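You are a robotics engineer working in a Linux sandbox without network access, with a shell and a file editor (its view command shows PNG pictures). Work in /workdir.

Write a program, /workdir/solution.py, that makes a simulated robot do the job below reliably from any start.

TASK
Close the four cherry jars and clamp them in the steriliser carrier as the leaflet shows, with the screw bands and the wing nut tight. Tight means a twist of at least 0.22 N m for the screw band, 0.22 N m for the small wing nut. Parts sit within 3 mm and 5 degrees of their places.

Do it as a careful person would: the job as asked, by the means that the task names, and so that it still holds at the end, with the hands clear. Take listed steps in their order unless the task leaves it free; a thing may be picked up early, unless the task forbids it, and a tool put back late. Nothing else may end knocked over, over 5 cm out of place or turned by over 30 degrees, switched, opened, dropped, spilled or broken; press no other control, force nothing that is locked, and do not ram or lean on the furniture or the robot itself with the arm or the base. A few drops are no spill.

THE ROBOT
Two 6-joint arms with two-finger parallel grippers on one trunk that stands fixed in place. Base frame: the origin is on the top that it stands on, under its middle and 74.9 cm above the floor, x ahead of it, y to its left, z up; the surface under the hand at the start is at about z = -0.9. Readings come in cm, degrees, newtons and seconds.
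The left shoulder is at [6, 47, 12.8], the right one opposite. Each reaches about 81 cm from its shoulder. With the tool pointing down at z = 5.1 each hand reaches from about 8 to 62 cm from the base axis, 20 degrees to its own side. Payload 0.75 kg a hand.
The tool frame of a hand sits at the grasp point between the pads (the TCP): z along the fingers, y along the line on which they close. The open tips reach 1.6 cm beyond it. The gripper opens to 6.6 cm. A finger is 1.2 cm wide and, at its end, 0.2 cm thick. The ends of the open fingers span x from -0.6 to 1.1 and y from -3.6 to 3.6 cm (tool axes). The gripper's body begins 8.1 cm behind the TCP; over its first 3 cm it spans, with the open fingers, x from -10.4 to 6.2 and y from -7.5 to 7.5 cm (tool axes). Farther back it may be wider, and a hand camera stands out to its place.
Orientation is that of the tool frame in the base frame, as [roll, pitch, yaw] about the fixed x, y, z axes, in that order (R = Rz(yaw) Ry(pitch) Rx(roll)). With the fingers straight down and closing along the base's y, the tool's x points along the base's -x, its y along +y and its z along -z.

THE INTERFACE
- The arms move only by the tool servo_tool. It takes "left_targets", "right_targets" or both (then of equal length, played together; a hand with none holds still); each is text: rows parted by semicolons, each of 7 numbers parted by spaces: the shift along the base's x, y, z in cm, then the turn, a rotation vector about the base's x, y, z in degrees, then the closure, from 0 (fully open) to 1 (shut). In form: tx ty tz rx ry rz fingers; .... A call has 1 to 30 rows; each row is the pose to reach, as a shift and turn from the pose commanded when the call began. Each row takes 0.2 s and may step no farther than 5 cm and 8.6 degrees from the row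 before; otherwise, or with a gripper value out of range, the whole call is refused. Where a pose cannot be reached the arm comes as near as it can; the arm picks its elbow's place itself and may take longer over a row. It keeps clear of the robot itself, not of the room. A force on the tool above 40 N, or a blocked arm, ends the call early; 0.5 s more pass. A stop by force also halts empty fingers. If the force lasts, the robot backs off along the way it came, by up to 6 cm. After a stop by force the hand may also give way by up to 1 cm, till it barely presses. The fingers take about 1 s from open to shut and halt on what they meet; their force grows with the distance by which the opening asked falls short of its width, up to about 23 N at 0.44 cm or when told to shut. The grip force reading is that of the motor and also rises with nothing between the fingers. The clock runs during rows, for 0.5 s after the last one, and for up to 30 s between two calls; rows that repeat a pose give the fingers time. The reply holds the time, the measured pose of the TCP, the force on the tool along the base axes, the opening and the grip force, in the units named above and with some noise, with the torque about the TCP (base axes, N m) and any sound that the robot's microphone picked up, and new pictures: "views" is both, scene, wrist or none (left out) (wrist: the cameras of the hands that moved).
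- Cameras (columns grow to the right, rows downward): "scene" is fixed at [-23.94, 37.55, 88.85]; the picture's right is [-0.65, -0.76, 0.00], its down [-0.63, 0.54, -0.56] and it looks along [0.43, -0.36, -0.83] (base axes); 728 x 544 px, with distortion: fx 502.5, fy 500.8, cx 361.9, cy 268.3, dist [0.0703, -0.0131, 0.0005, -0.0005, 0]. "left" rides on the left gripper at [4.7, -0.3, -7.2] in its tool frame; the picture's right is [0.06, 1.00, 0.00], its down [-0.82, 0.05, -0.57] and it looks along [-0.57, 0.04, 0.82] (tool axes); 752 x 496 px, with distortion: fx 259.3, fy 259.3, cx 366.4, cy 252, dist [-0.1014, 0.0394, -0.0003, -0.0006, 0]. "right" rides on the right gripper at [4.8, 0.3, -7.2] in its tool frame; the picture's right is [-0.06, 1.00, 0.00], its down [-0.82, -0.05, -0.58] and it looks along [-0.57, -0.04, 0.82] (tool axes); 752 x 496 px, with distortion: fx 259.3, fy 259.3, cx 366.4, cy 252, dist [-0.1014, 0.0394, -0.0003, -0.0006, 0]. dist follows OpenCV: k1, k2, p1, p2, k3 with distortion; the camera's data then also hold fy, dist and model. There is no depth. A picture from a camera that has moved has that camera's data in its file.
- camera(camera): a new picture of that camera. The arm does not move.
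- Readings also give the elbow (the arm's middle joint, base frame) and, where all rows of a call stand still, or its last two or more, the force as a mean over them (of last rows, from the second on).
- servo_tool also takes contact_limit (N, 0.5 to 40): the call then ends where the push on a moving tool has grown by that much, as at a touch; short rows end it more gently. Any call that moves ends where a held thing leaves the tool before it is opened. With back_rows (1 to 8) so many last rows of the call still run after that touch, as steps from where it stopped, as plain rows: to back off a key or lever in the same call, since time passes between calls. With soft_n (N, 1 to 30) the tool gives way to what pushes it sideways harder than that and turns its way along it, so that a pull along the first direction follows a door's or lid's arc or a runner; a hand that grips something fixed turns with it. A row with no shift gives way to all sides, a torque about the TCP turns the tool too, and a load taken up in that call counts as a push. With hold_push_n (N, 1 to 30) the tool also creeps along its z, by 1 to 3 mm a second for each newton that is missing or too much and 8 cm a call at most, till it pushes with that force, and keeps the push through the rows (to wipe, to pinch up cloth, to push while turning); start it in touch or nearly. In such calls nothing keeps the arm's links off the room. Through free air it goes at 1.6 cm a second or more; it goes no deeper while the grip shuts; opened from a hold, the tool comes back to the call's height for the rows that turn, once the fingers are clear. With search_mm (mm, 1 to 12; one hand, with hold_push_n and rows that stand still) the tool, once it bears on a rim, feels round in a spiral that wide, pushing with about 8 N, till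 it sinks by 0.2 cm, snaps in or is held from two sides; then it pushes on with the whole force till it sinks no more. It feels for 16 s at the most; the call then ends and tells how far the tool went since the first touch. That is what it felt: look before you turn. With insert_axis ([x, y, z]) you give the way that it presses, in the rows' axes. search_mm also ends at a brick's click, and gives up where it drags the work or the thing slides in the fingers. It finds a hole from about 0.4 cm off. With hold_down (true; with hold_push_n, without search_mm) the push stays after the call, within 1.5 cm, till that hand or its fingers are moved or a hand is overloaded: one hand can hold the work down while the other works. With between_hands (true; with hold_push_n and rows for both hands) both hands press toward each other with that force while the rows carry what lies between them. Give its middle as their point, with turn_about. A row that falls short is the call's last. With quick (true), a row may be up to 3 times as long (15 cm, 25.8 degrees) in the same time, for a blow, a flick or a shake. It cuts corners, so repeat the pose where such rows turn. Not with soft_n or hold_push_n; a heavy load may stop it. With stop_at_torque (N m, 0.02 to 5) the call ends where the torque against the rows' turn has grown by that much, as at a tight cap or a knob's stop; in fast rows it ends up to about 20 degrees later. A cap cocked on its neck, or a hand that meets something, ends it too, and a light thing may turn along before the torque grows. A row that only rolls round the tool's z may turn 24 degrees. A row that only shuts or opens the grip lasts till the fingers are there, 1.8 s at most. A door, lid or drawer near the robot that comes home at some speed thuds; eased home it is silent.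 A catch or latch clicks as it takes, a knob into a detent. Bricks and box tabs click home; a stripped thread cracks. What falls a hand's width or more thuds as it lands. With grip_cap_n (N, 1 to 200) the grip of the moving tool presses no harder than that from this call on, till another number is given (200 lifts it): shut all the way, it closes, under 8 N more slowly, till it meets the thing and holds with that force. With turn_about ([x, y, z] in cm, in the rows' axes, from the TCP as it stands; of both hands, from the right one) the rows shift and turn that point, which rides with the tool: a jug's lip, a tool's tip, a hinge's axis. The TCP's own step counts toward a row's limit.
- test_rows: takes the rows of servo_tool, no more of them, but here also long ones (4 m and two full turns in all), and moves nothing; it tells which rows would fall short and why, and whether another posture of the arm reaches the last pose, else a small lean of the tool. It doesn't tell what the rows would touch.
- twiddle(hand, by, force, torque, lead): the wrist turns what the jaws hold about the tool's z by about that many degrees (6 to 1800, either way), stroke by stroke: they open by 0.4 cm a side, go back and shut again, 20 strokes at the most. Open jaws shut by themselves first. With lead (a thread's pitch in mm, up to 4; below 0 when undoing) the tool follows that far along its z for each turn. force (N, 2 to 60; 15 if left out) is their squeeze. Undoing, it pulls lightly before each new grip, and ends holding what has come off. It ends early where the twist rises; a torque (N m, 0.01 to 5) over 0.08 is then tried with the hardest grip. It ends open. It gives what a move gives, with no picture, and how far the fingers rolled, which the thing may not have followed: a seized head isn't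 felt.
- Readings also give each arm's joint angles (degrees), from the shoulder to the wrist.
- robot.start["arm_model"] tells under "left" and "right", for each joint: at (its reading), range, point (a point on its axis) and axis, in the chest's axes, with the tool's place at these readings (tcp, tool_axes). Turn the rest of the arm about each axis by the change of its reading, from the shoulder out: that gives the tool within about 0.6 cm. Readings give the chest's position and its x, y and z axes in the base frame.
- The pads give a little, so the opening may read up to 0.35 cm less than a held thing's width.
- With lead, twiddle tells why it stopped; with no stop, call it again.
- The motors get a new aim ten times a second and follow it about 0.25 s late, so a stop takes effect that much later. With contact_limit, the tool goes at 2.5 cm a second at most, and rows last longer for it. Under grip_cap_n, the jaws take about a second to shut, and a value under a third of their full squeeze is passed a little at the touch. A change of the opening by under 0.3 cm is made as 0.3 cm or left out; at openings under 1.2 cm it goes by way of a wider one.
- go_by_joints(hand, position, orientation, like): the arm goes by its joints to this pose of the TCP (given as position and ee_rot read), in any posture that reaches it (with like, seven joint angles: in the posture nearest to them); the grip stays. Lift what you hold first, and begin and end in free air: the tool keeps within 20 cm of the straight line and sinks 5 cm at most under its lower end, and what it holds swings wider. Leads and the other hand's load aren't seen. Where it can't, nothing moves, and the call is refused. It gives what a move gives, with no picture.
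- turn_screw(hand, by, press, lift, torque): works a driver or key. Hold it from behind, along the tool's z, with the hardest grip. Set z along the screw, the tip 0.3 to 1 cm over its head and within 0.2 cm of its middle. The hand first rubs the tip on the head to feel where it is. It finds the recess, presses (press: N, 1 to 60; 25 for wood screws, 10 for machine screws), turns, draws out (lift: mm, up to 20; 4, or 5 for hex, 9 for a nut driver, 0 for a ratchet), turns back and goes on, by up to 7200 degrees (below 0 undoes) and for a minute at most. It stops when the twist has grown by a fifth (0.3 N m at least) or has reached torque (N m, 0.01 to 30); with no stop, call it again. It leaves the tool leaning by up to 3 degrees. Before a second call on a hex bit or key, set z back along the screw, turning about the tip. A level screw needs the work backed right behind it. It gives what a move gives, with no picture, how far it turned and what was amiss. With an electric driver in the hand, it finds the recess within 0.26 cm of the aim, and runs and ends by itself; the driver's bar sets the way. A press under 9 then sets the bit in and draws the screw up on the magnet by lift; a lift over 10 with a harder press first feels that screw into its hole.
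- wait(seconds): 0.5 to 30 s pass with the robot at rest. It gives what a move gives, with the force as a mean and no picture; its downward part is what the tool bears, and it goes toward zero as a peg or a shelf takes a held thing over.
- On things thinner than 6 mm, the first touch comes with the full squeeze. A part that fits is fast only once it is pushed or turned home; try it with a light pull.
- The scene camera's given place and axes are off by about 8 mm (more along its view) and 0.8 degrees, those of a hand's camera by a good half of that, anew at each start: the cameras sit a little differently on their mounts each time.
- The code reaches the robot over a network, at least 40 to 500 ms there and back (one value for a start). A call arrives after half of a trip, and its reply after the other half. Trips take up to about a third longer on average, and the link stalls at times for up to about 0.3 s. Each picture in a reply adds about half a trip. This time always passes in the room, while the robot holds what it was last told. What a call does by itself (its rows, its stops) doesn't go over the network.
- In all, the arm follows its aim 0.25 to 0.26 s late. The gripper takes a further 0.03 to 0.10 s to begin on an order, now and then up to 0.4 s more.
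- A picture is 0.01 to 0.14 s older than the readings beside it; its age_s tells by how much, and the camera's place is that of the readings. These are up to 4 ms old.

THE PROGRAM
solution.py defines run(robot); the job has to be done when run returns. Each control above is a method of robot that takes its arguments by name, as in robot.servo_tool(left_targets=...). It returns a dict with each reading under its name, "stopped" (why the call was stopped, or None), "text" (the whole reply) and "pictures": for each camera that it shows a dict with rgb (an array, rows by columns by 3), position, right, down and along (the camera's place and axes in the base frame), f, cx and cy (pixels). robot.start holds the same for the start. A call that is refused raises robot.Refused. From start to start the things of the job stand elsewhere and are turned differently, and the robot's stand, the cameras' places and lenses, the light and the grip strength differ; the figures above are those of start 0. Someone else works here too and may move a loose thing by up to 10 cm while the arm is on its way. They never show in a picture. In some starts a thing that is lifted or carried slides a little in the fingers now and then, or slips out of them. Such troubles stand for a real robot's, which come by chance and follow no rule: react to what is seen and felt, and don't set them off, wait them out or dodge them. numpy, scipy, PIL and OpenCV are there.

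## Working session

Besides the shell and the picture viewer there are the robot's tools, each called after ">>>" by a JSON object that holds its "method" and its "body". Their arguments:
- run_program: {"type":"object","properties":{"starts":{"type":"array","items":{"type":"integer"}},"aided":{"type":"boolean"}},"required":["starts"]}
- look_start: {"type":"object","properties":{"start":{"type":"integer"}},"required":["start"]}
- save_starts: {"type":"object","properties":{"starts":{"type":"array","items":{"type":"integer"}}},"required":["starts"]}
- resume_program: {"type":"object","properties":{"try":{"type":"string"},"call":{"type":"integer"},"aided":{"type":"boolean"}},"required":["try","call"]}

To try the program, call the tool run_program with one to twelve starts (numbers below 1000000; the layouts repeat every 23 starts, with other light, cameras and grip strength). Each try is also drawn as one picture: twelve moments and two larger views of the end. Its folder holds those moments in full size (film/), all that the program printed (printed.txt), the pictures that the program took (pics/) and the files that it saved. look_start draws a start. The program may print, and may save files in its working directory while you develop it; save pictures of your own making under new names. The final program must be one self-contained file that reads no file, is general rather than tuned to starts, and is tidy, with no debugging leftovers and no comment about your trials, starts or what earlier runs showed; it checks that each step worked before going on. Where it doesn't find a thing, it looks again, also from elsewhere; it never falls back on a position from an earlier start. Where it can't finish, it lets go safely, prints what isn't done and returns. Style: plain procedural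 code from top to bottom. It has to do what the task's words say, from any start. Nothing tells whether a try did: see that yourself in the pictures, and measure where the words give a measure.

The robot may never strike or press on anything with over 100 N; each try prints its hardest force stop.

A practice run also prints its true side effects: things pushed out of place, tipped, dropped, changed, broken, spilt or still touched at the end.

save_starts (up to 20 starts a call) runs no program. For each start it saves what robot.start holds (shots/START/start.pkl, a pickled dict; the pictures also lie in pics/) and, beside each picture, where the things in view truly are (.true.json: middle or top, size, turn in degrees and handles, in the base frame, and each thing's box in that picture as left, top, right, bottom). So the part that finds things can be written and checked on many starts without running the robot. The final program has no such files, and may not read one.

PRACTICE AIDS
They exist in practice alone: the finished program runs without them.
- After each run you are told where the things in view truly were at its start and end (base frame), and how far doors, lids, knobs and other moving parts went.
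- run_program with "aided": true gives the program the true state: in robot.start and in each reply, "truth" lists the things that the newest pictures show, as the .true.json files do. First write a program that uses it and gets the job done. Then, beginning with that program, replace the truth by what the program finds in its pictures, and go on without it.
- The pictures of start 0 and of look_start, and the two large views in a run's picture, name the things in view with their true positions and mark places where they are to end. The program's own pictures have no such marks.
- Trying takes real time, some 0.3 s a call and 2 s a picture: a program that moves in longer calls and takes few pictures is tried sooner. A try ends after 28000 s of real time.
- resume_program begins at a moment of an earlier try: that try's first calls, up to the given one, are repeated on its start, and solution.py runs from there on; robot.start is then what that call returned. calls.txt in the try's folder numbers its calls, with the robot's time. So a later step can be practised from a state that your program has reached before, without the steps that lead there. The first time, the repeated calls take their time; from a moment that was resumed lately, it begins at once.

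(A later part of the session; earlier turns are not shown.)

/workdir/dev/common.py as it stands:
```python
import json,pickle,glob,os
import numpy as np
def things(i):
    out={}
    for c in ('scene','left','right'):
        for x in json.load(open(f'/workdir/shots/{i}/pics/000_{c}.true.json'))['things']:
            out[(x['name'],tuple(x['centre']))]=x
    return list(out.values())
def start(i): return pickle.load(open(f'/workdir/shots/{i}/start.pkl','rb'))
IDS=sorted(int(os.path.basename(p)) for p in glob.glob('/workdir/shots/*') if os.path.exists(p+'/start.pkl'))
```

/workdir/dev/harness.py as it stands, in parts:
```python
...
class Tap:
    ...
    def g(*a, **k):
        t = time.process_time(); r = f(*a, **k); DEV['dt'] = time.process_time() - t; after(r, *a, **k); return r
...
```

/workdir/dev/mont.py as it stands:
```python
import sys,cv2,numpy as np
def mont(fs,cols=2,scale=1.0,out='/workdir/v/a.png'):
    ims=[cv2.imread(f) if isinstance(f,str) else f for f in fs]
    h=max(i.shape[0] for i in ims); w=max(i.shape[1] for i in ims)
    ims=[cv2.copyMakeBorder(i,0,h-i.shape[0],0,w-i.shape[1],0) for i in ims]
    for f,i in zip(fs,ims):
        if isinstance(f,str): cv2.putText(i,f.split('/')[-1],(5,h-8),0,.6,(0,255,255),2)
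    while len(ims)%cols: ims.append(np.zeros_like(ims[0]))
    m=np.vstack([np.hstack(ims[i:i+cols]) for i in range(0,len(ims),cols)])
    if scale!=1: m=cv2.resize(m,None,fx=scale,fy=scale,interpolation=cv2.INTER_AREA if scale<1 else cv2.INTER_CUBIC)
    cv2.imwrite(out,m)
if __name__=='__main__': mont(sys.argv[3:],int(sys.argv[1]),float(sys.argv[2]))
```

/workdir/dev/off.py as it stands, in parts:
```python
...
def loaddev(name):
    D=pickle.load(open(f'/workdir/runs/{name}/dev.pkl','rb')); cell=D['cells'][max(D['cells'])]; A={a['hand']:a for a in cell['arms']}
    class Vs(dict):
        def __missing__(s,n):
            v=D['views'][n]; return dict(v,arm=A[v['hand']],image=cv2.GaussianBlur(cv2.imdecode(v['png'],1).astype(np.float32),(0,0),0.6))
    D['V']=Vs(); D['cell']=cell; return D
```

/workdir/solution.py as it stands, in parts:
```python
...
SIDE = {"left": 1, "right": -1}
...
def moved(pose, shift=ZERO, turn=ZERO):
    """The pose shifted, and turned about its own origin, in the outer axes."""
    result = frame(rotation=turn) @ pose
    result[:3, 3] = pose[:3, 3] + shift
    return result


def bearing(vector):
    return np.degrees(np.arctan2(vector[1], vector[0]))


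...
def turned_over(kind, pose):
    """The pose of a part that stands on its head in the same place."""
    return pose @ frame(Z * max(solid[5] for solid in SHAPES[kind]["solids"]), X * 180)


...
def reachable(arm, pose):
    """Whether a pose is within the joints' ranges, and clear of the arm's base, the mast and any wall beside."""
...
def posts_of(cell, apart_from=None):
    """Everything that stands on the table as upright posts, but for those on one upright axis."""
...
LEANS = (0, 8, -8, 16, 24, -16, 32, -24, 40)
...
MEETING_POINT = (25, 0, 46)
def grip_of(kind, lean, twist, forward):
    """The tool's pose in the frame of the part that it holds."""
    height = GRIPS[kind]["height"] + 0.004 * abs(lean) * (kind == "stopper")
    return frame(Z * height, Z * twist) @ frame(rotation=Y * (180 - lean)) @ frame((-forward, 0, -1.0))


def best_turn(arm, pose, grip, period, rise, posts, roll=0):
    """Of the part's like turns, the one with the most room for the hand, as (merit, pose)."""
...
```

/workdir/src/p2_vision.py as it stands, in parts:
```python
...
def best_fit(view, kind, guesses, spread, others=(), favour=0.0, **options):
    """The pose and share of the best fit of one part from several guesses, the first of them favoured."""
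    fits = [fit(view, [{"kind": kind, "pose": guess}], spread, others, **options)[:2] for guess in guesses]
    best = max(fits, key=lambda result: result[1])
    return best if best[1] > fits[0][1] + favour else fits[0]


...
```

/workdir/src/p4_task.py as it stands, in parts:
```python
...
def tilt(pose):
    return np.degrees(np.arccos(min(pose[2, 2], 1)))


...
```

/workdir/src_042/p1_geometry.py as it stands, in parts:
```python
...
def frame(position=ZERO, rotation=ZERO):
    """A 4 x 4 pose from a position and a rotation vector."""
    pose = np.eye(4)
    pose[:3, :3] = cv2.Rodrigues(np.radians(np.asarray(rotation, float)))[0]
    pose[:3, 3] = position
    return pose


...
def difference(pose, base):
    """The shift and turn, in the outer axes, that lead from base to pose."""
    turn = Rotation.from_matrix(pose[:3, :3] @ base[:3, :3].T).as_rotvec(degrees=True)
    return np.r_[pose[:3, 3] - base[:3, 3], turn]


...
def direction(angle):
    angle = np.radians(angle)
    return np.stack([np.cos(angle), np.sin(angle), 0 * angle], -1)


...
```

```bash
cd /workdir; n=$(grep -n 'STAGE dropstopper' runs/044_start39/trace.txt | head -1 | cut -d: -f1); sed -n "$n,\$p" runs/044_start39/trace.txt | grep -v 'survey>\|find_assembly\|>look 1' | cut -c1-190 | head -34; echo; grep "fit search_seats>inspect band" runs/044_start48/trace.txt | tail -3 | cut -c1-190; grep -h "left the tool" runs/0{29,32,4?}_*/trace.txt | grep '  \. ' | cut -c1-110
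```

```text
307 t535 !! STAGE dropstopper
308 t539   . r travel 16 [33.75  0.57 12.07] tl [-0.1  0.1] q5 3.6 F [-0.1, 1.3, 2.2] Tz -0.04 w 4.79 24.1  
309 t540   . r let_go 1 [33.8   0.62 11.99] tl [-0.   0.2] q5 3.6 F [-0.9, -0.3, 1.2] Tz -0.06 w 4.79 24.3  
310 t541   . r let_go 2 [33.73  0.6  11.91] tl [-0.2  0.1] q5 3.6 F [-2.4, -2.9, 0.9] Tz 0.01 w 6.58 0.1  
334 t576 PARTS cpu 6.9 [('leaflet', 63.4, 4.4), ('cross', 37.0, 19.6), ('band', 46.0, -10.4), ('band', 51.4, -23.2), ('band', 12.2, -28.2), ('band', 11.6, -12.4), ('nut', 14.8, 20.4)]
335 t587   . r search_seats>travel 14 [33.61  0.71 13.43] tl [-0.  0.] q5 3.2 F [3.2, 5.7, 2.3] Tz 0.06 w 6.58 0.1  
336 t588  fit search_seats>inspect stopper [33.64  0.41  7.12] yaw 53 d [ 0.36 -0.22  0.36 -6.76 -8.69 -2.46] share 0.90 TRUE [33.0, 0.6] 6.7 yaw 24.0 tilt 12
336 t588 INSPECT stopper (array([ 4.  , -4.57,  7.76]), array([-0.2 , -0.37,  0.36, -9.17,  6.1 , -2.45]))
336 t588 !! askew search_seats [-0.2  -0.37  0.36 -9.17  6.1  -2.45]
337 t589  fit search_seats>close_in>close_in stopper [33.63  0.4   7.14] yaw 52 d [-0.03 -0.01 -0.01  0.    0.   -0.83] share 0.89 TRUE [33.0, 0.6] 6.7 yaw 24.0 tilt 12
338 t590   . r search_seats>close_in>close_in 2 [33.71  0.65 12.76] tl [-0.1  0. ] q5 5.5 F [4.1, 6.7, 1.6] Tz 0.1 w 6.58 0.0  
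339 t591  fit search_seats>close_in>close_in stopper [33.63  0.37  7.13] yaw 52 d [-0.   -0.03 -0.01  0.    0.   -0.14] share 0.91 TRUE [33.0, 0.6] 6.7 yaw 24.0 tilt 12
340 t592   . r close_in>close_in>settle 4 [33.94  0.52 10.18] tl [-0.  -0.2] q5 6.7 F [0.9, 3.8, 2.2] Tz 0.07 w 6.58 0.1  
341 t594   . r close_in>close_in>settle 2 [33.85  0.39  9.05] tl [-0.2 -0.5] q5 6.8 F [5.0, 9.0, 2.0] Tz -0.08 w 6.58 0.0  
342 t595   . r close_in>close_in>settle 2 [33.83  0.46  9.56] tl [-0.2 -0.3] q5 6.7 F [-0.6, -1.9, -2.5] Tz -0.08 w 6.58 0.1  
343 t596   . r close_in>close_in>settle 2 [33.83  0.46  9.56] tl [-0.3 -0.4] q5 6.1 F [2.5, 5.1, -2.5] Tz -0.03 w 6.58 0.2  
344 t597   . r close_in>close_in>settle 2 [33.92  0.61  9.9 ] tl [0.2 0.4] q5 6.2 F [6.3, 10.5, 0.6] Tz 0.1 w 6.58 0.1  
345 t598  fit search_seats>close_in>close_in stopper [33.61  0.39  7.12] yaw 52 d [-0.02  0.02 -0.01 -0.   -0.01  0.09] share 0.92 TRUE [33.0, 0.6] 6.7 yaw 24.0 tilt 12
346 t599   . r close_in>close_in>settle 2 [33.7   0.54  9.93] tl [-0.4  0.2] q5 6.2 F [-0.2, 0.4, -2.1] Tz 0.0 w 6.58 0.0  
347 t601   . r close_in>grasp>shut 1 [33.81  0.47 10.06] tl [-0.3  0.3] q5 6.1 F [1.0, 0.2, -0.2] Tz 0.07 w 4.12 23.9  
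348 t602   . r close_in>grasp>shut 2 [33.81  0.47 10.06] tl [-0.3  0.3] q5 6.1 F [1.7, 2.2, 0.8] Tz 0.03 w 4.12 23.9  
349 t603   . r close_in>grasp>let_go 1 [33.77  0.41 10.06] tl [-0.4  0.1] q5 6.1 F [-1.4, -4.5, 0.3] Tz 0.0 w 4.12 24.2  
350 t604   . r close_in>grasp>let_go 2 [33.77  0.41 10.06] tl [-0.4  0.1] q5 6.1 F [-0.3, -1.9, -1.3] Tz 0.05 w 6.6 0.1  
374 t640 PARTS cpu 7.0 [('leaflet', 63.4, 4.0), ('cross', 37.0, 19.6), ('band', 46.0, -10.4), ('band', 51.4, -23.2), ('band', 11.6, -12.4), ('band', 12.2, -28.2), ('nut', 14.6, 20.4)]
375 t651   . l search_seats>travel 14 [33.77  0.59 13.79] tl [ 0.2 -0.5] q5 37.8 F [1.6, -3.1, 2.9] Tz 0.01 w 6.6 0.1  
376 t652  fit search_seats>inspect stopper [33.73  0.27  7.02] yaw -93 d [  0.41  -0.3    0.19 -10.46  -5.6    1.76] share 0.74 TRUE [33.1, 0.6] 6.5 yaw 22.0 tilt 14
376 t652 INSPECT stopper (array([ 3.93, -4.63,  7.59]), array([-0.27, -0.43,  0.19, -6.38, 10.  ,  1.78]))
376 t652 !! askew search_seats [-0.27 -0.43  0.19 -6.38 10.    1.78]
377 t653  fit search_seats>close_in>close_in stopper [33.75  0.28  7.03] yaw -84 d [ 0.    0.    0.04  0.01 -0.01  9.08] share 0.71 TRUE [33.1, 0.6] 6.5 yaw 22.0 tilt 14
378 t654   . l search_seats>close_in>close_in 3 [33.62  0.2  12.71] tl [-0.3  0.5] q5 28.2 F [-1.9, 5.2, -0.5] Tz -0.07 w 6.6 0.1  
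379 t655  fit search_seats>close_in>close_in stopper [33.77  0.36  7.14] yaw -73 d [ 0.02  0.08  0.12  0.01 -0.01 10.7 ] share 0.78 TRUE [33.1, 0.6] 6.5 yaw 22.0 tilt 14
380 t656   . l close_in>close_in>settle 3 [33.7   0.02 12.51] tl [0. 0.] q5 17.2 F [4.0, -5.5, 2.5] Tz -0.05 w 6.6 0.0  
381 t657   . l close_in>close_in>settle 2 [33.81  0.12 12.47] tl [0.2 0.4] q5 17.1 F [-4.2, 5.8, 0.0] Tz -0.01 w 6.6 0.1  
382 t659   . l close_in>close_in>settle 3 [33.71 -0.02 10.03] tl [ 0.1 -0.3] q5 17.4 F [2.4, -5.1, 2.6] Tz 0.06 w 6.6 0.0  

1000 t1574  fit search_seats>inspect band [35.19  9.38  6.65] yaw -117 d [ 0.42 -0.21  0.02  0.43  0.62 -0.05] share 0.43 TRUE [35.4, 9.0] 4.8 yaw -122.0 tilt 36
1002 t1576  fit search_seats>inspect band [35.15  9.38  6.54] yaw -117 d [ 0.36 -0.2  -0.05  0.1   0.56 -0.03] share 0.50 TRUE [35.4, 9.0] 4.8 yaw -122.0 tilt 36
1004 t1578  fit search_seats>inspect band [35.16  9.38  6.54] yaw -117 d [ 0.39 -0.19 -0.04 -0.05  0.66  0.01] share 0.46 TRUE [35.4, 9.0] 4.8 yaw -122.0 tilt 36
169 t338   . r travel 12 [28.56  2.42 13.49] tl [-0.  -0.7] q5 -30.3 F [-1.7, -4.9, -1.4] Tz -0.02 w 0.0 20.1 
255 t498   . l pick>turn_over>travel 17 [18.2  -8.65 21.47] tl [ -8.9 -16.6] q5 -12.6 F [1.5, -5.8, 2.6] Tz 0.
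731 t1205   . l travel 12 [45.1  22.57 17.8 ] tl [ 0.  -0.2] q5 31.5 F [-1.2, 0.4, -0.3] Tz 0.03 w 0.0 18.9 st
195 t370   . r pick>look 1 [ 37.2  -14.03   3.97] tl [-0.5 -0.4] q5 -2.1 F [1.8, 1.6, 1.0] Tz 0.01 w 0.0 19.2 
235 t432   . r travel 11 [42.73 -4.64 17.54] tl [4.1 6.8] q5 -15.3 F [-2.4, -3.7, -3.0] Tz 0.01 w 0.0 25.6 sto
142 t262   . l search_seats>travel 7 [35.48  1.33 16.41] tl [0.1 0.4] q5 -57.2 F [-2.7, 4.4, -2.1] Tz 0.09 w 0
1094 t1585   . l travel 12 [51.28 21.76 17.72] tl [0.1 0.1] q5 20.3 F [-0.3, 0.5, 0.0] Tz 0.02 w 0.0 23.0 stop
968 t1419   . r insert>dab>settle 2 [28.26 -3.6  18.65] tl [1.8 1.1] q5 -93.0 F [0.5, 0.2, -1.4] Tz 0.06 w 0.0
```

```bash
cd /workdir/dev; cat > t65.py <<'E'
from off import *
import glob
for f in ("p3_motion","p4_task"): exec(open(f"/workdir/src/{f}.py").read())
from multiprocessing import Pool
def work(run):
    D=loaddev(run); out=[]
    for f in D['fits']:
        kind=f['parts'][0]['kind']
        if f['where']!='search_seats>inspect' or len(f['parts'])>1 or kind not in('stopper','band'): continue
        v=D['V'][f['n']]; g=f['parts'][0]['pose']
        t=[t for t in v['truth'] if kind in t['name']]
        t=min(t,key=lambda t:norm(t['centre'][:2]-g[:2,3])) if t else None
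        cls='e' if t is None or norm(t['centre'][:2]-g[:2,3])>2.5 else 'F' if t['tilt']<5 else 'c'
        gs=[g]+[g@frame(direction(a)*0.015*l,direction(a+90)*l) for l in (12,22,32) for a in range(0,360,45)]
        t0=time.process_time(); p,s=best_fit(v,kind,gs,[0.3,0.3,0.3,4,4,5],f['others'])
        out.append((kind,cls,run,f['n'],f['share'],s,tilt(p),t['tilt'] if t else -1,time.process_time()-t0,difference(p,g)))
    return out
runs=[r.split('/')[-1] for r in sorted(glob.glob('../runs/04[0-4]_*'))]
with Pool(2) as P: R=sum(P.map(work,runs,1),[])
for kind in ('stopper','band'):
    for cls in 'ecF':
        r=[x for x in R if x[0]==kind and x[1]==cls]
        a=np.array([x[4:9] for x in r]); print(kind,cls,len(r),'old',a[:,0].min().round(2),a[:,0].max().round(2),'new',np.percentile(a[:,1],[0,50,90,100]).round(2),'tilt',np.percentile(a[:,2],[0,50,90,100]).round(),'cpu',a[:,4].mean().round(2))
        if cls=='c':
            seen={}
            for x in r:
                seen[x[2]]=seen.get(x[2],0)+1
                if seen[x[2]]<=3: print('    ',x[2:4],np.round(x[4:8],2),x[9])
E
OMP_NUM_THREADS=1 timeout 500 python3 -u t65.py
```

```text
stopper e 72 old 0.28 0.7 new [0.48 0.65 0.71 0.74] tilt [ 3. 27. 34. 36.] cpu 0.42
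stopper c 21 old 0.5 0.92 new [0.58 0.91 0.96 0.98] tilt [ 6. 13. 19. 23.] cpu 0.43
     ('041_start39', 409) [ 0.56  0.92 12.31 13.  ] [  0.59  -0.34   0.36  -4.91 -11.18  -1.53]
     ('041_start39', 411) [ 0.6   0.92 10.4  13.  ] [ 0.57 -0.31  0.33 -3.99 -9.51 -1.91]
     ('041_start39', 413) [ 0.69  0.95 12.19 13.  ] [  0.6   -0.3    0.3   -4.37 -11.29  -1.43]
     ('041_start41', 398) [ 0.65  0.82  7.47 10.  ] [ 0.24  0.27  0.2   5.69 -4.7  -1.02]
     ('043_start41', 330) [ 0.5   0.84 15.47 17.  ] [-0.58  0.13  0.18  3.24 15.23  1.95]
     ('043_start41', 332) [ 0.64  0.92 15.67 17.  ] [-0.6   0.1   0.19  2.64 15.57 -0.41]
     ('044_start36', 353) [ 0.78  0.92 14.44 16.  ] [  0.05  -0.65   0.21 -14.61  -0.38  -0.02]
     ('044_start36', 392) [ 0.81  0.94 13.34 16.  ] [  0.07  -0.68   0.18 -13.46  -0.73  -0.01]
     ('044_start39', 336) [ 0.9   0.9  10.57 12.  ] [ 0.34 -0.23  0.38 -6.68 -8.03 -1.78]
     ('044_start39', 376) [ 0.74  0.81 11.87 14.  ] [ 0.46 -0.19  0.33 -6.38 -9.95 -0.02]
     ('044_start39', 420) [ 0.92  0.94 15.39 17.  ] [  0.61  -0.24   0.39  -6.72 -13.74  -0.04]
stopper F 28 old 0.77 0.97 new [0.78 0.93 0.95 0.98] tilt [0. 1. 2. 4.] cpu 0.42
band e 93 old 0.22 0.61 new [0.39 0.52 0.59 0.61] tilt [ 2. 13. 33. 41.] cpu 0.51
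band c 42 old 0.36 0.54 new [0.61 0.88 0.92 0.95] tilt [33. 35. 36. 36.] cpu 0.53
     ('041_start41', 922) [ 0.48  0.91 33.49 33.  ] [ 0.18 -0.1   0.21  8.24 32.46  0.74]
     ('041_start41', 924) [ 0.47  0.91 33.74 33.  ] [ 0.16 -0.1   0.17  8.62 32.61  0.56]
     ('041_start41', 926) [ 0.47  0.95 33.45 33.  ] [ 0.16 -0.09  0.17  8.47 32.41  0.65]
     ('044_start48', 814) [ 0.47  0.61 34.61 36.  ] [ 0.12 -0.36 -0.11 29.12 18.84  4.63]
     ('044_start48', 816) [ 0.5   0.7  34.98 36.  ] [ 0.14 -0.37 -0.18 29.26 19.34  4.8 ]
     ('044_start48', 818) [ 0.49  0.89 35.9  36.  ] [ 0.19 -0.18  0.08 29.56 20.51  5.35]
band F 22 old 0.87 0.99 new [0.87 0.92 0.95 0.99] tilt [1. 1. 2. 3.] cpu 0.51
```

```bash
cd /workdir; grep -n "turned = " src/p4_task.py src_032/p4_task.py src_029/p4_task.py dev/final_034.py; ls runs | grep 031; ls runs/031_*/ | head -20; grep -h "turn_over" runs/031_*/trace.txt | cut -c1-150 | head -40
```

```text
src/p4_task.py:126:        turned = moved(pose, turn=Z * yaw)
src/p4_task.py:527:        turned = arm["joints"][5] - start
src_032/p4_task.py:122:        turned = moved(pose, turn=Z * yaw)
src_032/p4_task.py:518:        turned = arm["joints"][5] - start
src_029/p4_task.py:121:        turned = pose @ frame(rotation=Z * yaw)
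src_029/p4_task.py:450:        turned = arm["joints"][5] - start
dev/final_034.py:829:        turned = moved(pose, turn=Z * yaw)
dev/final_034.py:1225:        turned = arm["joints"][5] - start
031_start0
031_start10
031_start14
031_start26
031_start3
031_start8
runs/031_start0/:
calls.txt
dev.pkl
film
film.png
pics
printed.txt
solution.py
trace.txt

runs/031_start10/:
calls.txt
dev.pkl
film
film.png
pics
printed.txt
solution.py
trace.txt

67 t137   . r pick>turn_over>travel 17 [25.8  -2.57 47.89] tl [-6.5 56.9] q5 6.8 F [4.0, 4.3, 3.0] Tz 0.07 w 4.79 22.4  
68 t143   . l turn_over>take_over>travel 25 [22.96  8.63 47.9 ] tl [ 14.9 -55.3] q5 -109.9 F [1.7, -0.4, 1.4] Tz -0.05 w 6.6 0.1  
69 t144   . l turn_over>take_over>look 1 [22.97  8.63 47.9 ] tl [ 14.9 -55.3] q5 -109.9 F [1.2, 0.0, 1.4] Tz -0.1 w 6.6 0.1  
69 t144  fit pick>turn_over>take_over stopper [25.55 -2.37 46.7 ] yaw 15 d [-0.07 -0.02 -0.08  0.27  0.07 -0.05] share 0.92 TRUE [25.7, -1.9] 43.4 yaw
70 t145   . l turn_over>take_over>settle 4 [23.99  4.66 47.54] tl [ 14.2 -55.5] q5 -111.1 F [-1.6, 3.5, -2.2] Tz -0.1 w 6.6 0.0  
71 t146   . l turn_over>take_over>settle 2 [23.76  4.43 47.57] tl [ 14.7 -55.4] q5 -111.1 F [-2.5, 2.7, -1.7] Tz 0.02 w 6.6 0.1  
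72 t147   . l turn_over>take_over>look 1 [23.76  4.43 47.58] tl [ 14.7 -55.4] q5 -111.2 F [-1.8, 2.0, -1.6] Tz 0.05 w 6.6 0.0  
72 t147  fit pick>turn_over>take_over stopper [25.53 -2.41 46.69] yaw 14 d [-0.02 -0.04 -0.01  0.4   0.1  -0.07] share 0.85 TRUE [25.7, -1.9] 43.4 yaw
73 t148   . l turn_over>take_over>settle 3 [24.31  1.98 47.4 ] tl [ 14.2 -55.5] q5 -113.2 F [-2.6, 4.0, -2.3] Tz -0.07 w 6.6 0.1  
74 t149   . l turn_over>take_over>look 1 [24.31  1.98 47.41] tl [ 14.3 -55.5] q5 -113.5 F [-2.2, 3.8, -2.5] Tz -0.05 w 6.6 0.1  
74 t149  fit pick>turn_over>take_over stopper [25.59 -2.47 46.61] yaw 15 d [ 0.05 -0.06 -0.08 -0.04 -0.01  0.09] share 0.85 TRUE [25.7, -1.9] 43.4 yaw
75 t150   . l turn_over>take_over>settle 3 [24.97 -0.5  47.57] tl [ 14.4 -55.5] q5 -117.3 F [-2.2, 4.1, -3.2] Tz -0.09 w 6.6 0.0  
76 t151   . l turn_over>take_over>look 1 [24.96 -0.51 47.58] tl [ 14.4 -55.5] q5 -117.6 F [-2.7, 4.1, -1.7] Tz -0.04 w 6.6 0.1  
76 t151  fit pick>turn_over>take_over stopper [25.55 -2.45 46.62] yaw 15 d [-0.03  0.02  0.01 -0.16 -0.04  0.08] share 0.96 TRUE [25.7, -1.9] 43.4 yaw
77 t153   . l turn_over>take_over>shut 1 [24.94 -0.5  47.76] tl [ 14.3 -55.5] q5 -116.0 F [-0.4, 3.2, -0.3] Tz -0.07 w 4.79 23.0  
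78 t154   . l turn_over>take_over>shut 2 [24.94 -0.5  47.76] tl [ 14.4 -55.4] q5 -116.3 F [-1.4, 1.0, -0.2] Tz -0.06 w 4.79 22.7  
79 t154   . r pick>turn_over>let_go 1 [25.65 -2.6  47.92] tl [-6.7 56.9] q5 6.6 F [1.9, 1.9, 0.2] Tz -0.2 w 4.79 22.6  
80 t156   . r pick>turn_over>let_go 2 [25.63 -2.65 48.07] tl [-6.5 56.9] q5 6.8 F [3.0, 2.5, 0.8] Tz 0.04 w 6.57 0.0  
81 t157   . r pick>turn_over 3 [ 25.86 -11.02  48.85] tl [-6.8 56.9] q5 4.5 F [3.8, 2.6, 3.8] Tz -0.04 w 6.57 0.0  
82 t161   . r turn_over>park>travel 15 [ 27.95 -41.31  29.64] tl [1.  0.9] q5 -37.7 F [1.3, 1.5, 1.4] Tz -0.05 w 6.57 0.1  
83 t166   . l turn_over>park>travel 25 [27.82 40.93 29.43] tl [-0.2 -3. ] q5 42.0 F [3.0, -1.0, 1.9] Tz 0.09 w 4.79 22.5  
84 t169   . l turn_over>set_down>travel 9 [36.32 27.96  4.04] tl [ 0.1 -0. ] q5 1.9 F [-0.3, -0.5, 1.7] Tz -0.03 w 4.79 23.1  
85 t170   . l turn_over>set_down>settle 2 [36.37 27.89  2.58] tl [ 0.1 -0.2] q5 0.6 F [0.3, -0.4, 2.2] Tz -0.09 w 4.79 23.1  
86 t172   . l turn_over>set_down>lower 4 [36.34 27.9   2.21] tl [ 0.1 -0.2] q5 0.6 F [1.2, 0.0, 8.1] Tz -0.06 w 4.79 23.3  
87 t173   . l turn_over>set_down>lower 4 [36.31 27.9   2.2 ] tl [0.3 0.1] q5 -0.3 F [4.3, -1.0, 6.5] Tz -0.12 w 4.79 22.6  
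88 t174   . l turn_over>set_down>let_go 1 [36.27 27.93  2.21] tl [0.1 0.2] q5 -0.7 F [1.2, 0.8, 1.0] Tz -0.13 w 4.79 23.1  
89 t175   . l turn_over>set_down>let_go 2 [36.25 27.9   2.21] tl [0.1 0.1] q5 -0.7 F [3.4, -0.2, -0.8] Tz -0.08 w 6.57 0.0  
105 t198   . r pick>turn_over>travel 16 [25.75 -1.94 46.59] tl [-14.7  55.4] q5 6.4 F [-2.4, -3.8, -2.3] Tz 0.07 w 5.64 23.1  
106 t204   . l turn_over>take_over>travel 25 [22.59  9.56 46.71] tl [ 15.1 -55.3] q5 -101.6 F [1.8, -0.4, 1.2] Tz -0.06 w 6.57 0.0  
107 t204   . l turn_over>take_over>look 1 [22.59  9.55 46.71] tl [ 15.2 -55.2] q5 -101.7 F [2.0, -0.9, 1.6] Tz -0.07 w 6.57 0.1  
107 t204  fit pick>turn_over>take_over band [25.3  -1.66 45.37] yaw 15 d [-0.08 -0.13 -0.1  -0.14 -0.04  0.05] share 0.67 TRUE [25.4, -1.2] 41.5 yaw -
108 t206   . l turn_over>take_over>settle 5 [23.53  5.3  46.06] tl [ 15.  -55.3] q5 -95.6 F [-1.3, 4.4, -1.8] Tz -0.06 w 6.57 0.1  
109 t207   . l turn_over>take_over>look 1 [23.53  5.3  46.06] tl [ 15.  -55.3] q5 -95.6 F [-1.7, 4.0, -0.7] Tz -0.1 w 6.57 0.1  
109 t207  fit pick>turn_over>take_over band [25.31 -1.68 45.38] yaw 15 d [ 0.01 -0.03  0.01  0.18  0.05  0.07] share 0.71 TRUE [25.4, -1.2] 41.5 yaw -
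110 t208   . l turn_over>take_over>settle 3 [24.08  2.78 46.06] tl [ 14.9 -55.3] q5 -97.0 F [-1.0, 3.5, -2.9] Tz -0.06 w 6.57 0.2  
111 t209   . l turn_over>take_over>look 1 [24.08  2.78 46.07] tl [ 14.9 -55.3] q5 -97.0 F [-1.3, 4.3, -3.6] Tz -0.05 w 6.57 0.2  
111 t209  fit pick>turn_over>take_over band [25.3  -1.69 45.42] yaw 15 d [-0.02 -0.01  0.04 -0.23 -0.06 -0.  ] share 0.64 TRUE [25.4, -1.2] 41.5 yaw -
112 t210   . l turn_over>take_over>settle 3 [24.64  0.38 46.33] tl [ 14.7 -55.4] q5 -97.1 F [-2.0, 4.4, -0.9] Tz -0.06 w 6.57 0.0  
113 t211   . l turn_over>take_over>look 1 [24.64  0.37 46.33] tl [ 14.7 -55.4] q5 -97.2 F [-2.1, 3.7, -0.7] Tz 0.0 w 6.57 0.1  
113 t211  fit pick>turn_over>take_over band [25.28 -1.68 45.39] yaw 15 d [-0.02  0.01 -0.02  0.13  0.03 -0.19] share 0.70 TRUE [25.4, -1.2] 41.5 yaw -
```

```bash
cd /workdir; grep -n "turned = [mp]" runs/03[0-2]_start*/solution.py | cut -c1-110 | sed -n '1p;7p;13p'; grep -n -A14 "^def turn_over" runs/031_start0/solution.py | cut -c1-150; cd dev; cat > t66.py <<'E'
from off import *
import glob
for f in ("p3_motion","p4_task"): exec(open(f"/workdir/src/{f}.py").read())
for run in [r.split('/')[-1] for r in sorted(glob.glob('../runs/032_*'))][:4]:
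    try: cell=loaddev(run)['cell']
    except FileNotFoundError: continue
    posts=posts_of(cell)
    for gi in (0,1):
        giver,taker=cell['arms'][gi],cell['arms'][1-gi]; out=[]
        for lean in LEANS:
            g=grip_of('band',lean,0,.25); grip=grip_of('band',0,90,.25)
            m,pose=best_turn(giver,frame(MEETING_POINT,-X*90*SIDE[giver['hand']]),g,15,0,posts)
            P=turned_over('band',pose)
            out.append((lean,round(m,1),round(bearing(pose[:,0])),''.join(str(int(reachable(taker,q@grip))) for q in (P,P@frame(rotation=Z*180),moved(P,turn=Z*180)))))
        print(run,giver['hand'],out)
E
python3 t66.py
```

```text
runs/030_start23/solution.py:823:        turned = pose @ frame(rotation=Z * yaw)
runs/030_start31/solution.py:823:        turned = pose @ frame(rotation=Z * yaw)
runs/031_start0/solution.py:832:        turned = moved(pose, turn=Z * yaw)
1066:def turn_over(cell, route):
1067-    """Pass a part that lay upside down to the other hand, which stands it on the table upright."""
1068-    giver, kind, posts = route["arm"], route["part"]["kind"], posts_of(cell)
1069-    taker = next(arm for arm in cell["arms"] if arm is not giver)
1070-    grip = grip_of(kind, 0, 90, GRIPS[kind]["forward"])
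1071-    _, pose = best_turn(giver, frame(MEETING_POINT, -X * 90 * SIDE[giver["hand"]]), route["grip"], 15, 0, posts)
1072-    if not (travel(cell, giver, pose @ route["grip"], route["grip"][2, 3]) and holds(giver, kind)):
1073-        return
1074-    _, pose = best_turn(taker, turned_over(kind, tool_of(giver) @ inv(route["grip"])), grip, 180, 0, posts)
1075-    free, holder = (giver, taker) if take_over(cell, taker, kind, pose, grip) else (taker, giver)
1076-    let_go(free)
1077-    move_freely(free, [joints_for(free, tool_of(free) @ frame(-Z * back)) for back in (2, 4, 6, 8)])
1078-    park(cell, free)
1079-    park(cell, holder)
1080-    grip = grip if holder is taker else route["grip"]
032_start23 right [(0, 1.5, 15, '110'), (8, 1.5, 15, '110'), (-8, 1.5, 0, '110'), (16, 1.5, 30, '110'), (24, 1.5, 30, '110'), (-16, 1.5, 0, '110'), (32, 1.5, 45, '110'), (-24, 1.5, -15, '110'), (40, 1.5, 45, '110')]
032_start23 left [(0, 1.5, -15, '110'), (8, 1.5, -15, '110'), (-8, 1.5, 0, '110'), (16, 1.5, -30, '110'), (24, 1.5, -30, '110'), (-16, 1.5, 0, '110'), (32, 1.5, -45, '110'), (-24, 1.5, 15, '110'), (40, 1.5, -45, '110')]
032_start26 right [(0, 1.5, 15, '110'), (8, 1.5, 15, '110'), (-8, 1.5, 0, '110'), (16, 1.5, 30, '110'), (24, 1.5, 30, '110'), (-16, 1.5, 0, '110'), (32, 1.5, 45, '110'), (-24, 1.5, -15, '110'), (40, 1.5, 45, '110')]
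032_start26 left [(0, 1.5, -15, '110'), (8, 1.5, -15, '110'), (-8, 1.5, 0, '110'), (16, 1.5, -30, '110'), (24, 1.5, -30, '110'), (-16, 1.5, 0, '110'), (32, 1.5, -45, '110'), (-24, 1.5, 15, '110'), (40, 1.5, -45, '110')]
032_start31 right [(0, 1.5, 15, '110'), (8, 1.5, 15, '110'), (-8, 1.5, 0, '110'), (16, 1.5, 30, '110'), (24, 1.5, 30, '110'), (-16, 1.5, 0, '110'), (32, 1.5, 45, '110'), (-24, 1.5, -15, '110'), (40, 1.5, 45, '110')]
032_start31 left [(0, 1.5, -15, '110'), (8, 1.5, -15, '110'), (-8, 1.5, 0, '110'), (16, 1.5, -30, '110'), (24, 1.5, -30, '110'), (-16, 1.5, 0, '110'), (32, 1.5, -45, '110'), (-24, 1.5, 15, '110'), (40, 1.5, -45, '110')]
032_start32 right [(0, 1.5, 15, '110'), (8, 1.5, 15, '110'), (-8, 1.5, 0, '110'), (16, 1.5, 30, '110'), (24, 1.5, 30, '110'), (-16, 1.5, 0, '110'), (32, 1.5, 45, '110'), (-24, 1.5, -15, '110'), (40, 1.5, 45, '110')]
032_start32 left [(0, 1.5, -15, '110'), (8, 1.5, -15, '110'), (-8, 1.5, 0, '110'), (16, 1.5, -30, '110'), (24, 1.5, -30, '110'), (-16, 1.5, 0, '110'), (32, 1.5, -45, '110'), (-24, 1.5, 15, '110'), (40, 1.5, -45, '110')]
```

```bash
cd /workdir; grep '!! askew' runs/0{27,28,29,30,32,4?}_*/trace.txt | grep -v 'askew search_seats \[' | cut -c1-150; cat dev/smoke.py | cut -c1-220
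```

```text
runs/041_start39/trace.txt:280 t479 !! askew insert [ 0.31  0.    0.36 -0.68 -5.09  0.17]
runs/041_start41/trace.txt:242 t405 !! askew insert [ 0.39 -0.12  0.39 -2.95 -4.89  0.42]
runs/042_start39/trace.txt:190 t339 !! askew insert [ 0.28 -0.08  0.39 -0.41 -5.51 -0.39]
"""runs solution.py against an ideal arm with stubbed vision, to catch plain errors"""
import os,sys; os.chdir('/tmp'); sys.path.insert(0,'/workdir/dev')
from common import things,start
KIND={'small cherry jar':'jar','glass stopper':'stopper','hold-down cross':'cross','screw band':'band','small wing nut':'nut','steriliser carrier':'carrier','leaflet':'leaflet'}
src=open('/workdir/solution.py').read(); main,_,har=src.partition('# ================= development harness'); exec(main)
st=int(sys.argv[1]); th=things(st); z0=th[0]['foot_top_z'][0]; S={'kind':'jar'}; rng=np.random.default_rng(st); PF=float(sys.argv[2]) if len(sys.argv)>2 else 0
P=[(KIND[t['name']],frame([*t['centre'][:2],z0],Z*t['yaw'])) for t in th]; P=[(k,p@frame(rotation=Z*90)@frame(-9.65*X) if k=='leaflet' else p) for k,p in P]
def fit(view,parts,*a,**k): return parts[0]['pose'],float(rng.random()>PF),np.eye(6)
def spot(kind,*a,**k): return [(.9,p) for k,p in P if k==kind]
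def calibrate(arms,views,carrier): return carrier
def upside_down(*a): return False
def has_its_colour(*a): return True
def sits_on(*a): return rng.random()>PF
THREADS['band']['home']=7.5; THREADS['nut']['home']=12.1
THREADS['band']['push']=THREADS['nut']['push']=(0,0)
_fa=fit_all
_pk=pick
def pick(cell,route): S['kind']=route['part']['kind']; return _pk(cell,route)
class R:
    Refused=ValueError
    def __init__(s): s.start=start(st); s.r=dict(s.start); s.T={h:read_tool(s.start,h) for h in SIDE}; s.n=0
    def test_rows(s,**k): return {}
    def servo_tool(s,**k):
        s.n+=1
        for h in SIDE:
            if h+'_targets' in k:
                rows=np.array([r.split() for r in k[h+'_targets'].split(';')],float); Ts=[s.T[h]]+[moved(s.T[h],r[:3],r[3:6]) for r in rows]
                for a,b in zip(Ts,Ts[1:]):
                    d=difference(a,b); assert norm(d[:3])<5 and norm(d[3:])<8.6,d
                s.T[h]=Ts[-1]; q=inverse(h,Ts[-1])+SAG; T=forward(h,np.clip(inverse(h,read_tool(s.r,h)),q-.6*SLACK,q+.6*SLACK)); c=rows[-1,6]
                s.r=dict(s.r,**{h+'_position':T[:3,3],h+'_ee_rot':Rotation.from_matrix(T[:3,:3]).as_euler('xyz',degrees=True),h+'_grip_width':max(6.6*(1-c),GRIPS[S['kind']]['widths'][0]),h+'_wrist_torque':[0,0,(.5 if rng
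        return s.r
if har: exec('#'+har)
r=R(); run(r); print(r.n,'calls',r.r['clock'])
```

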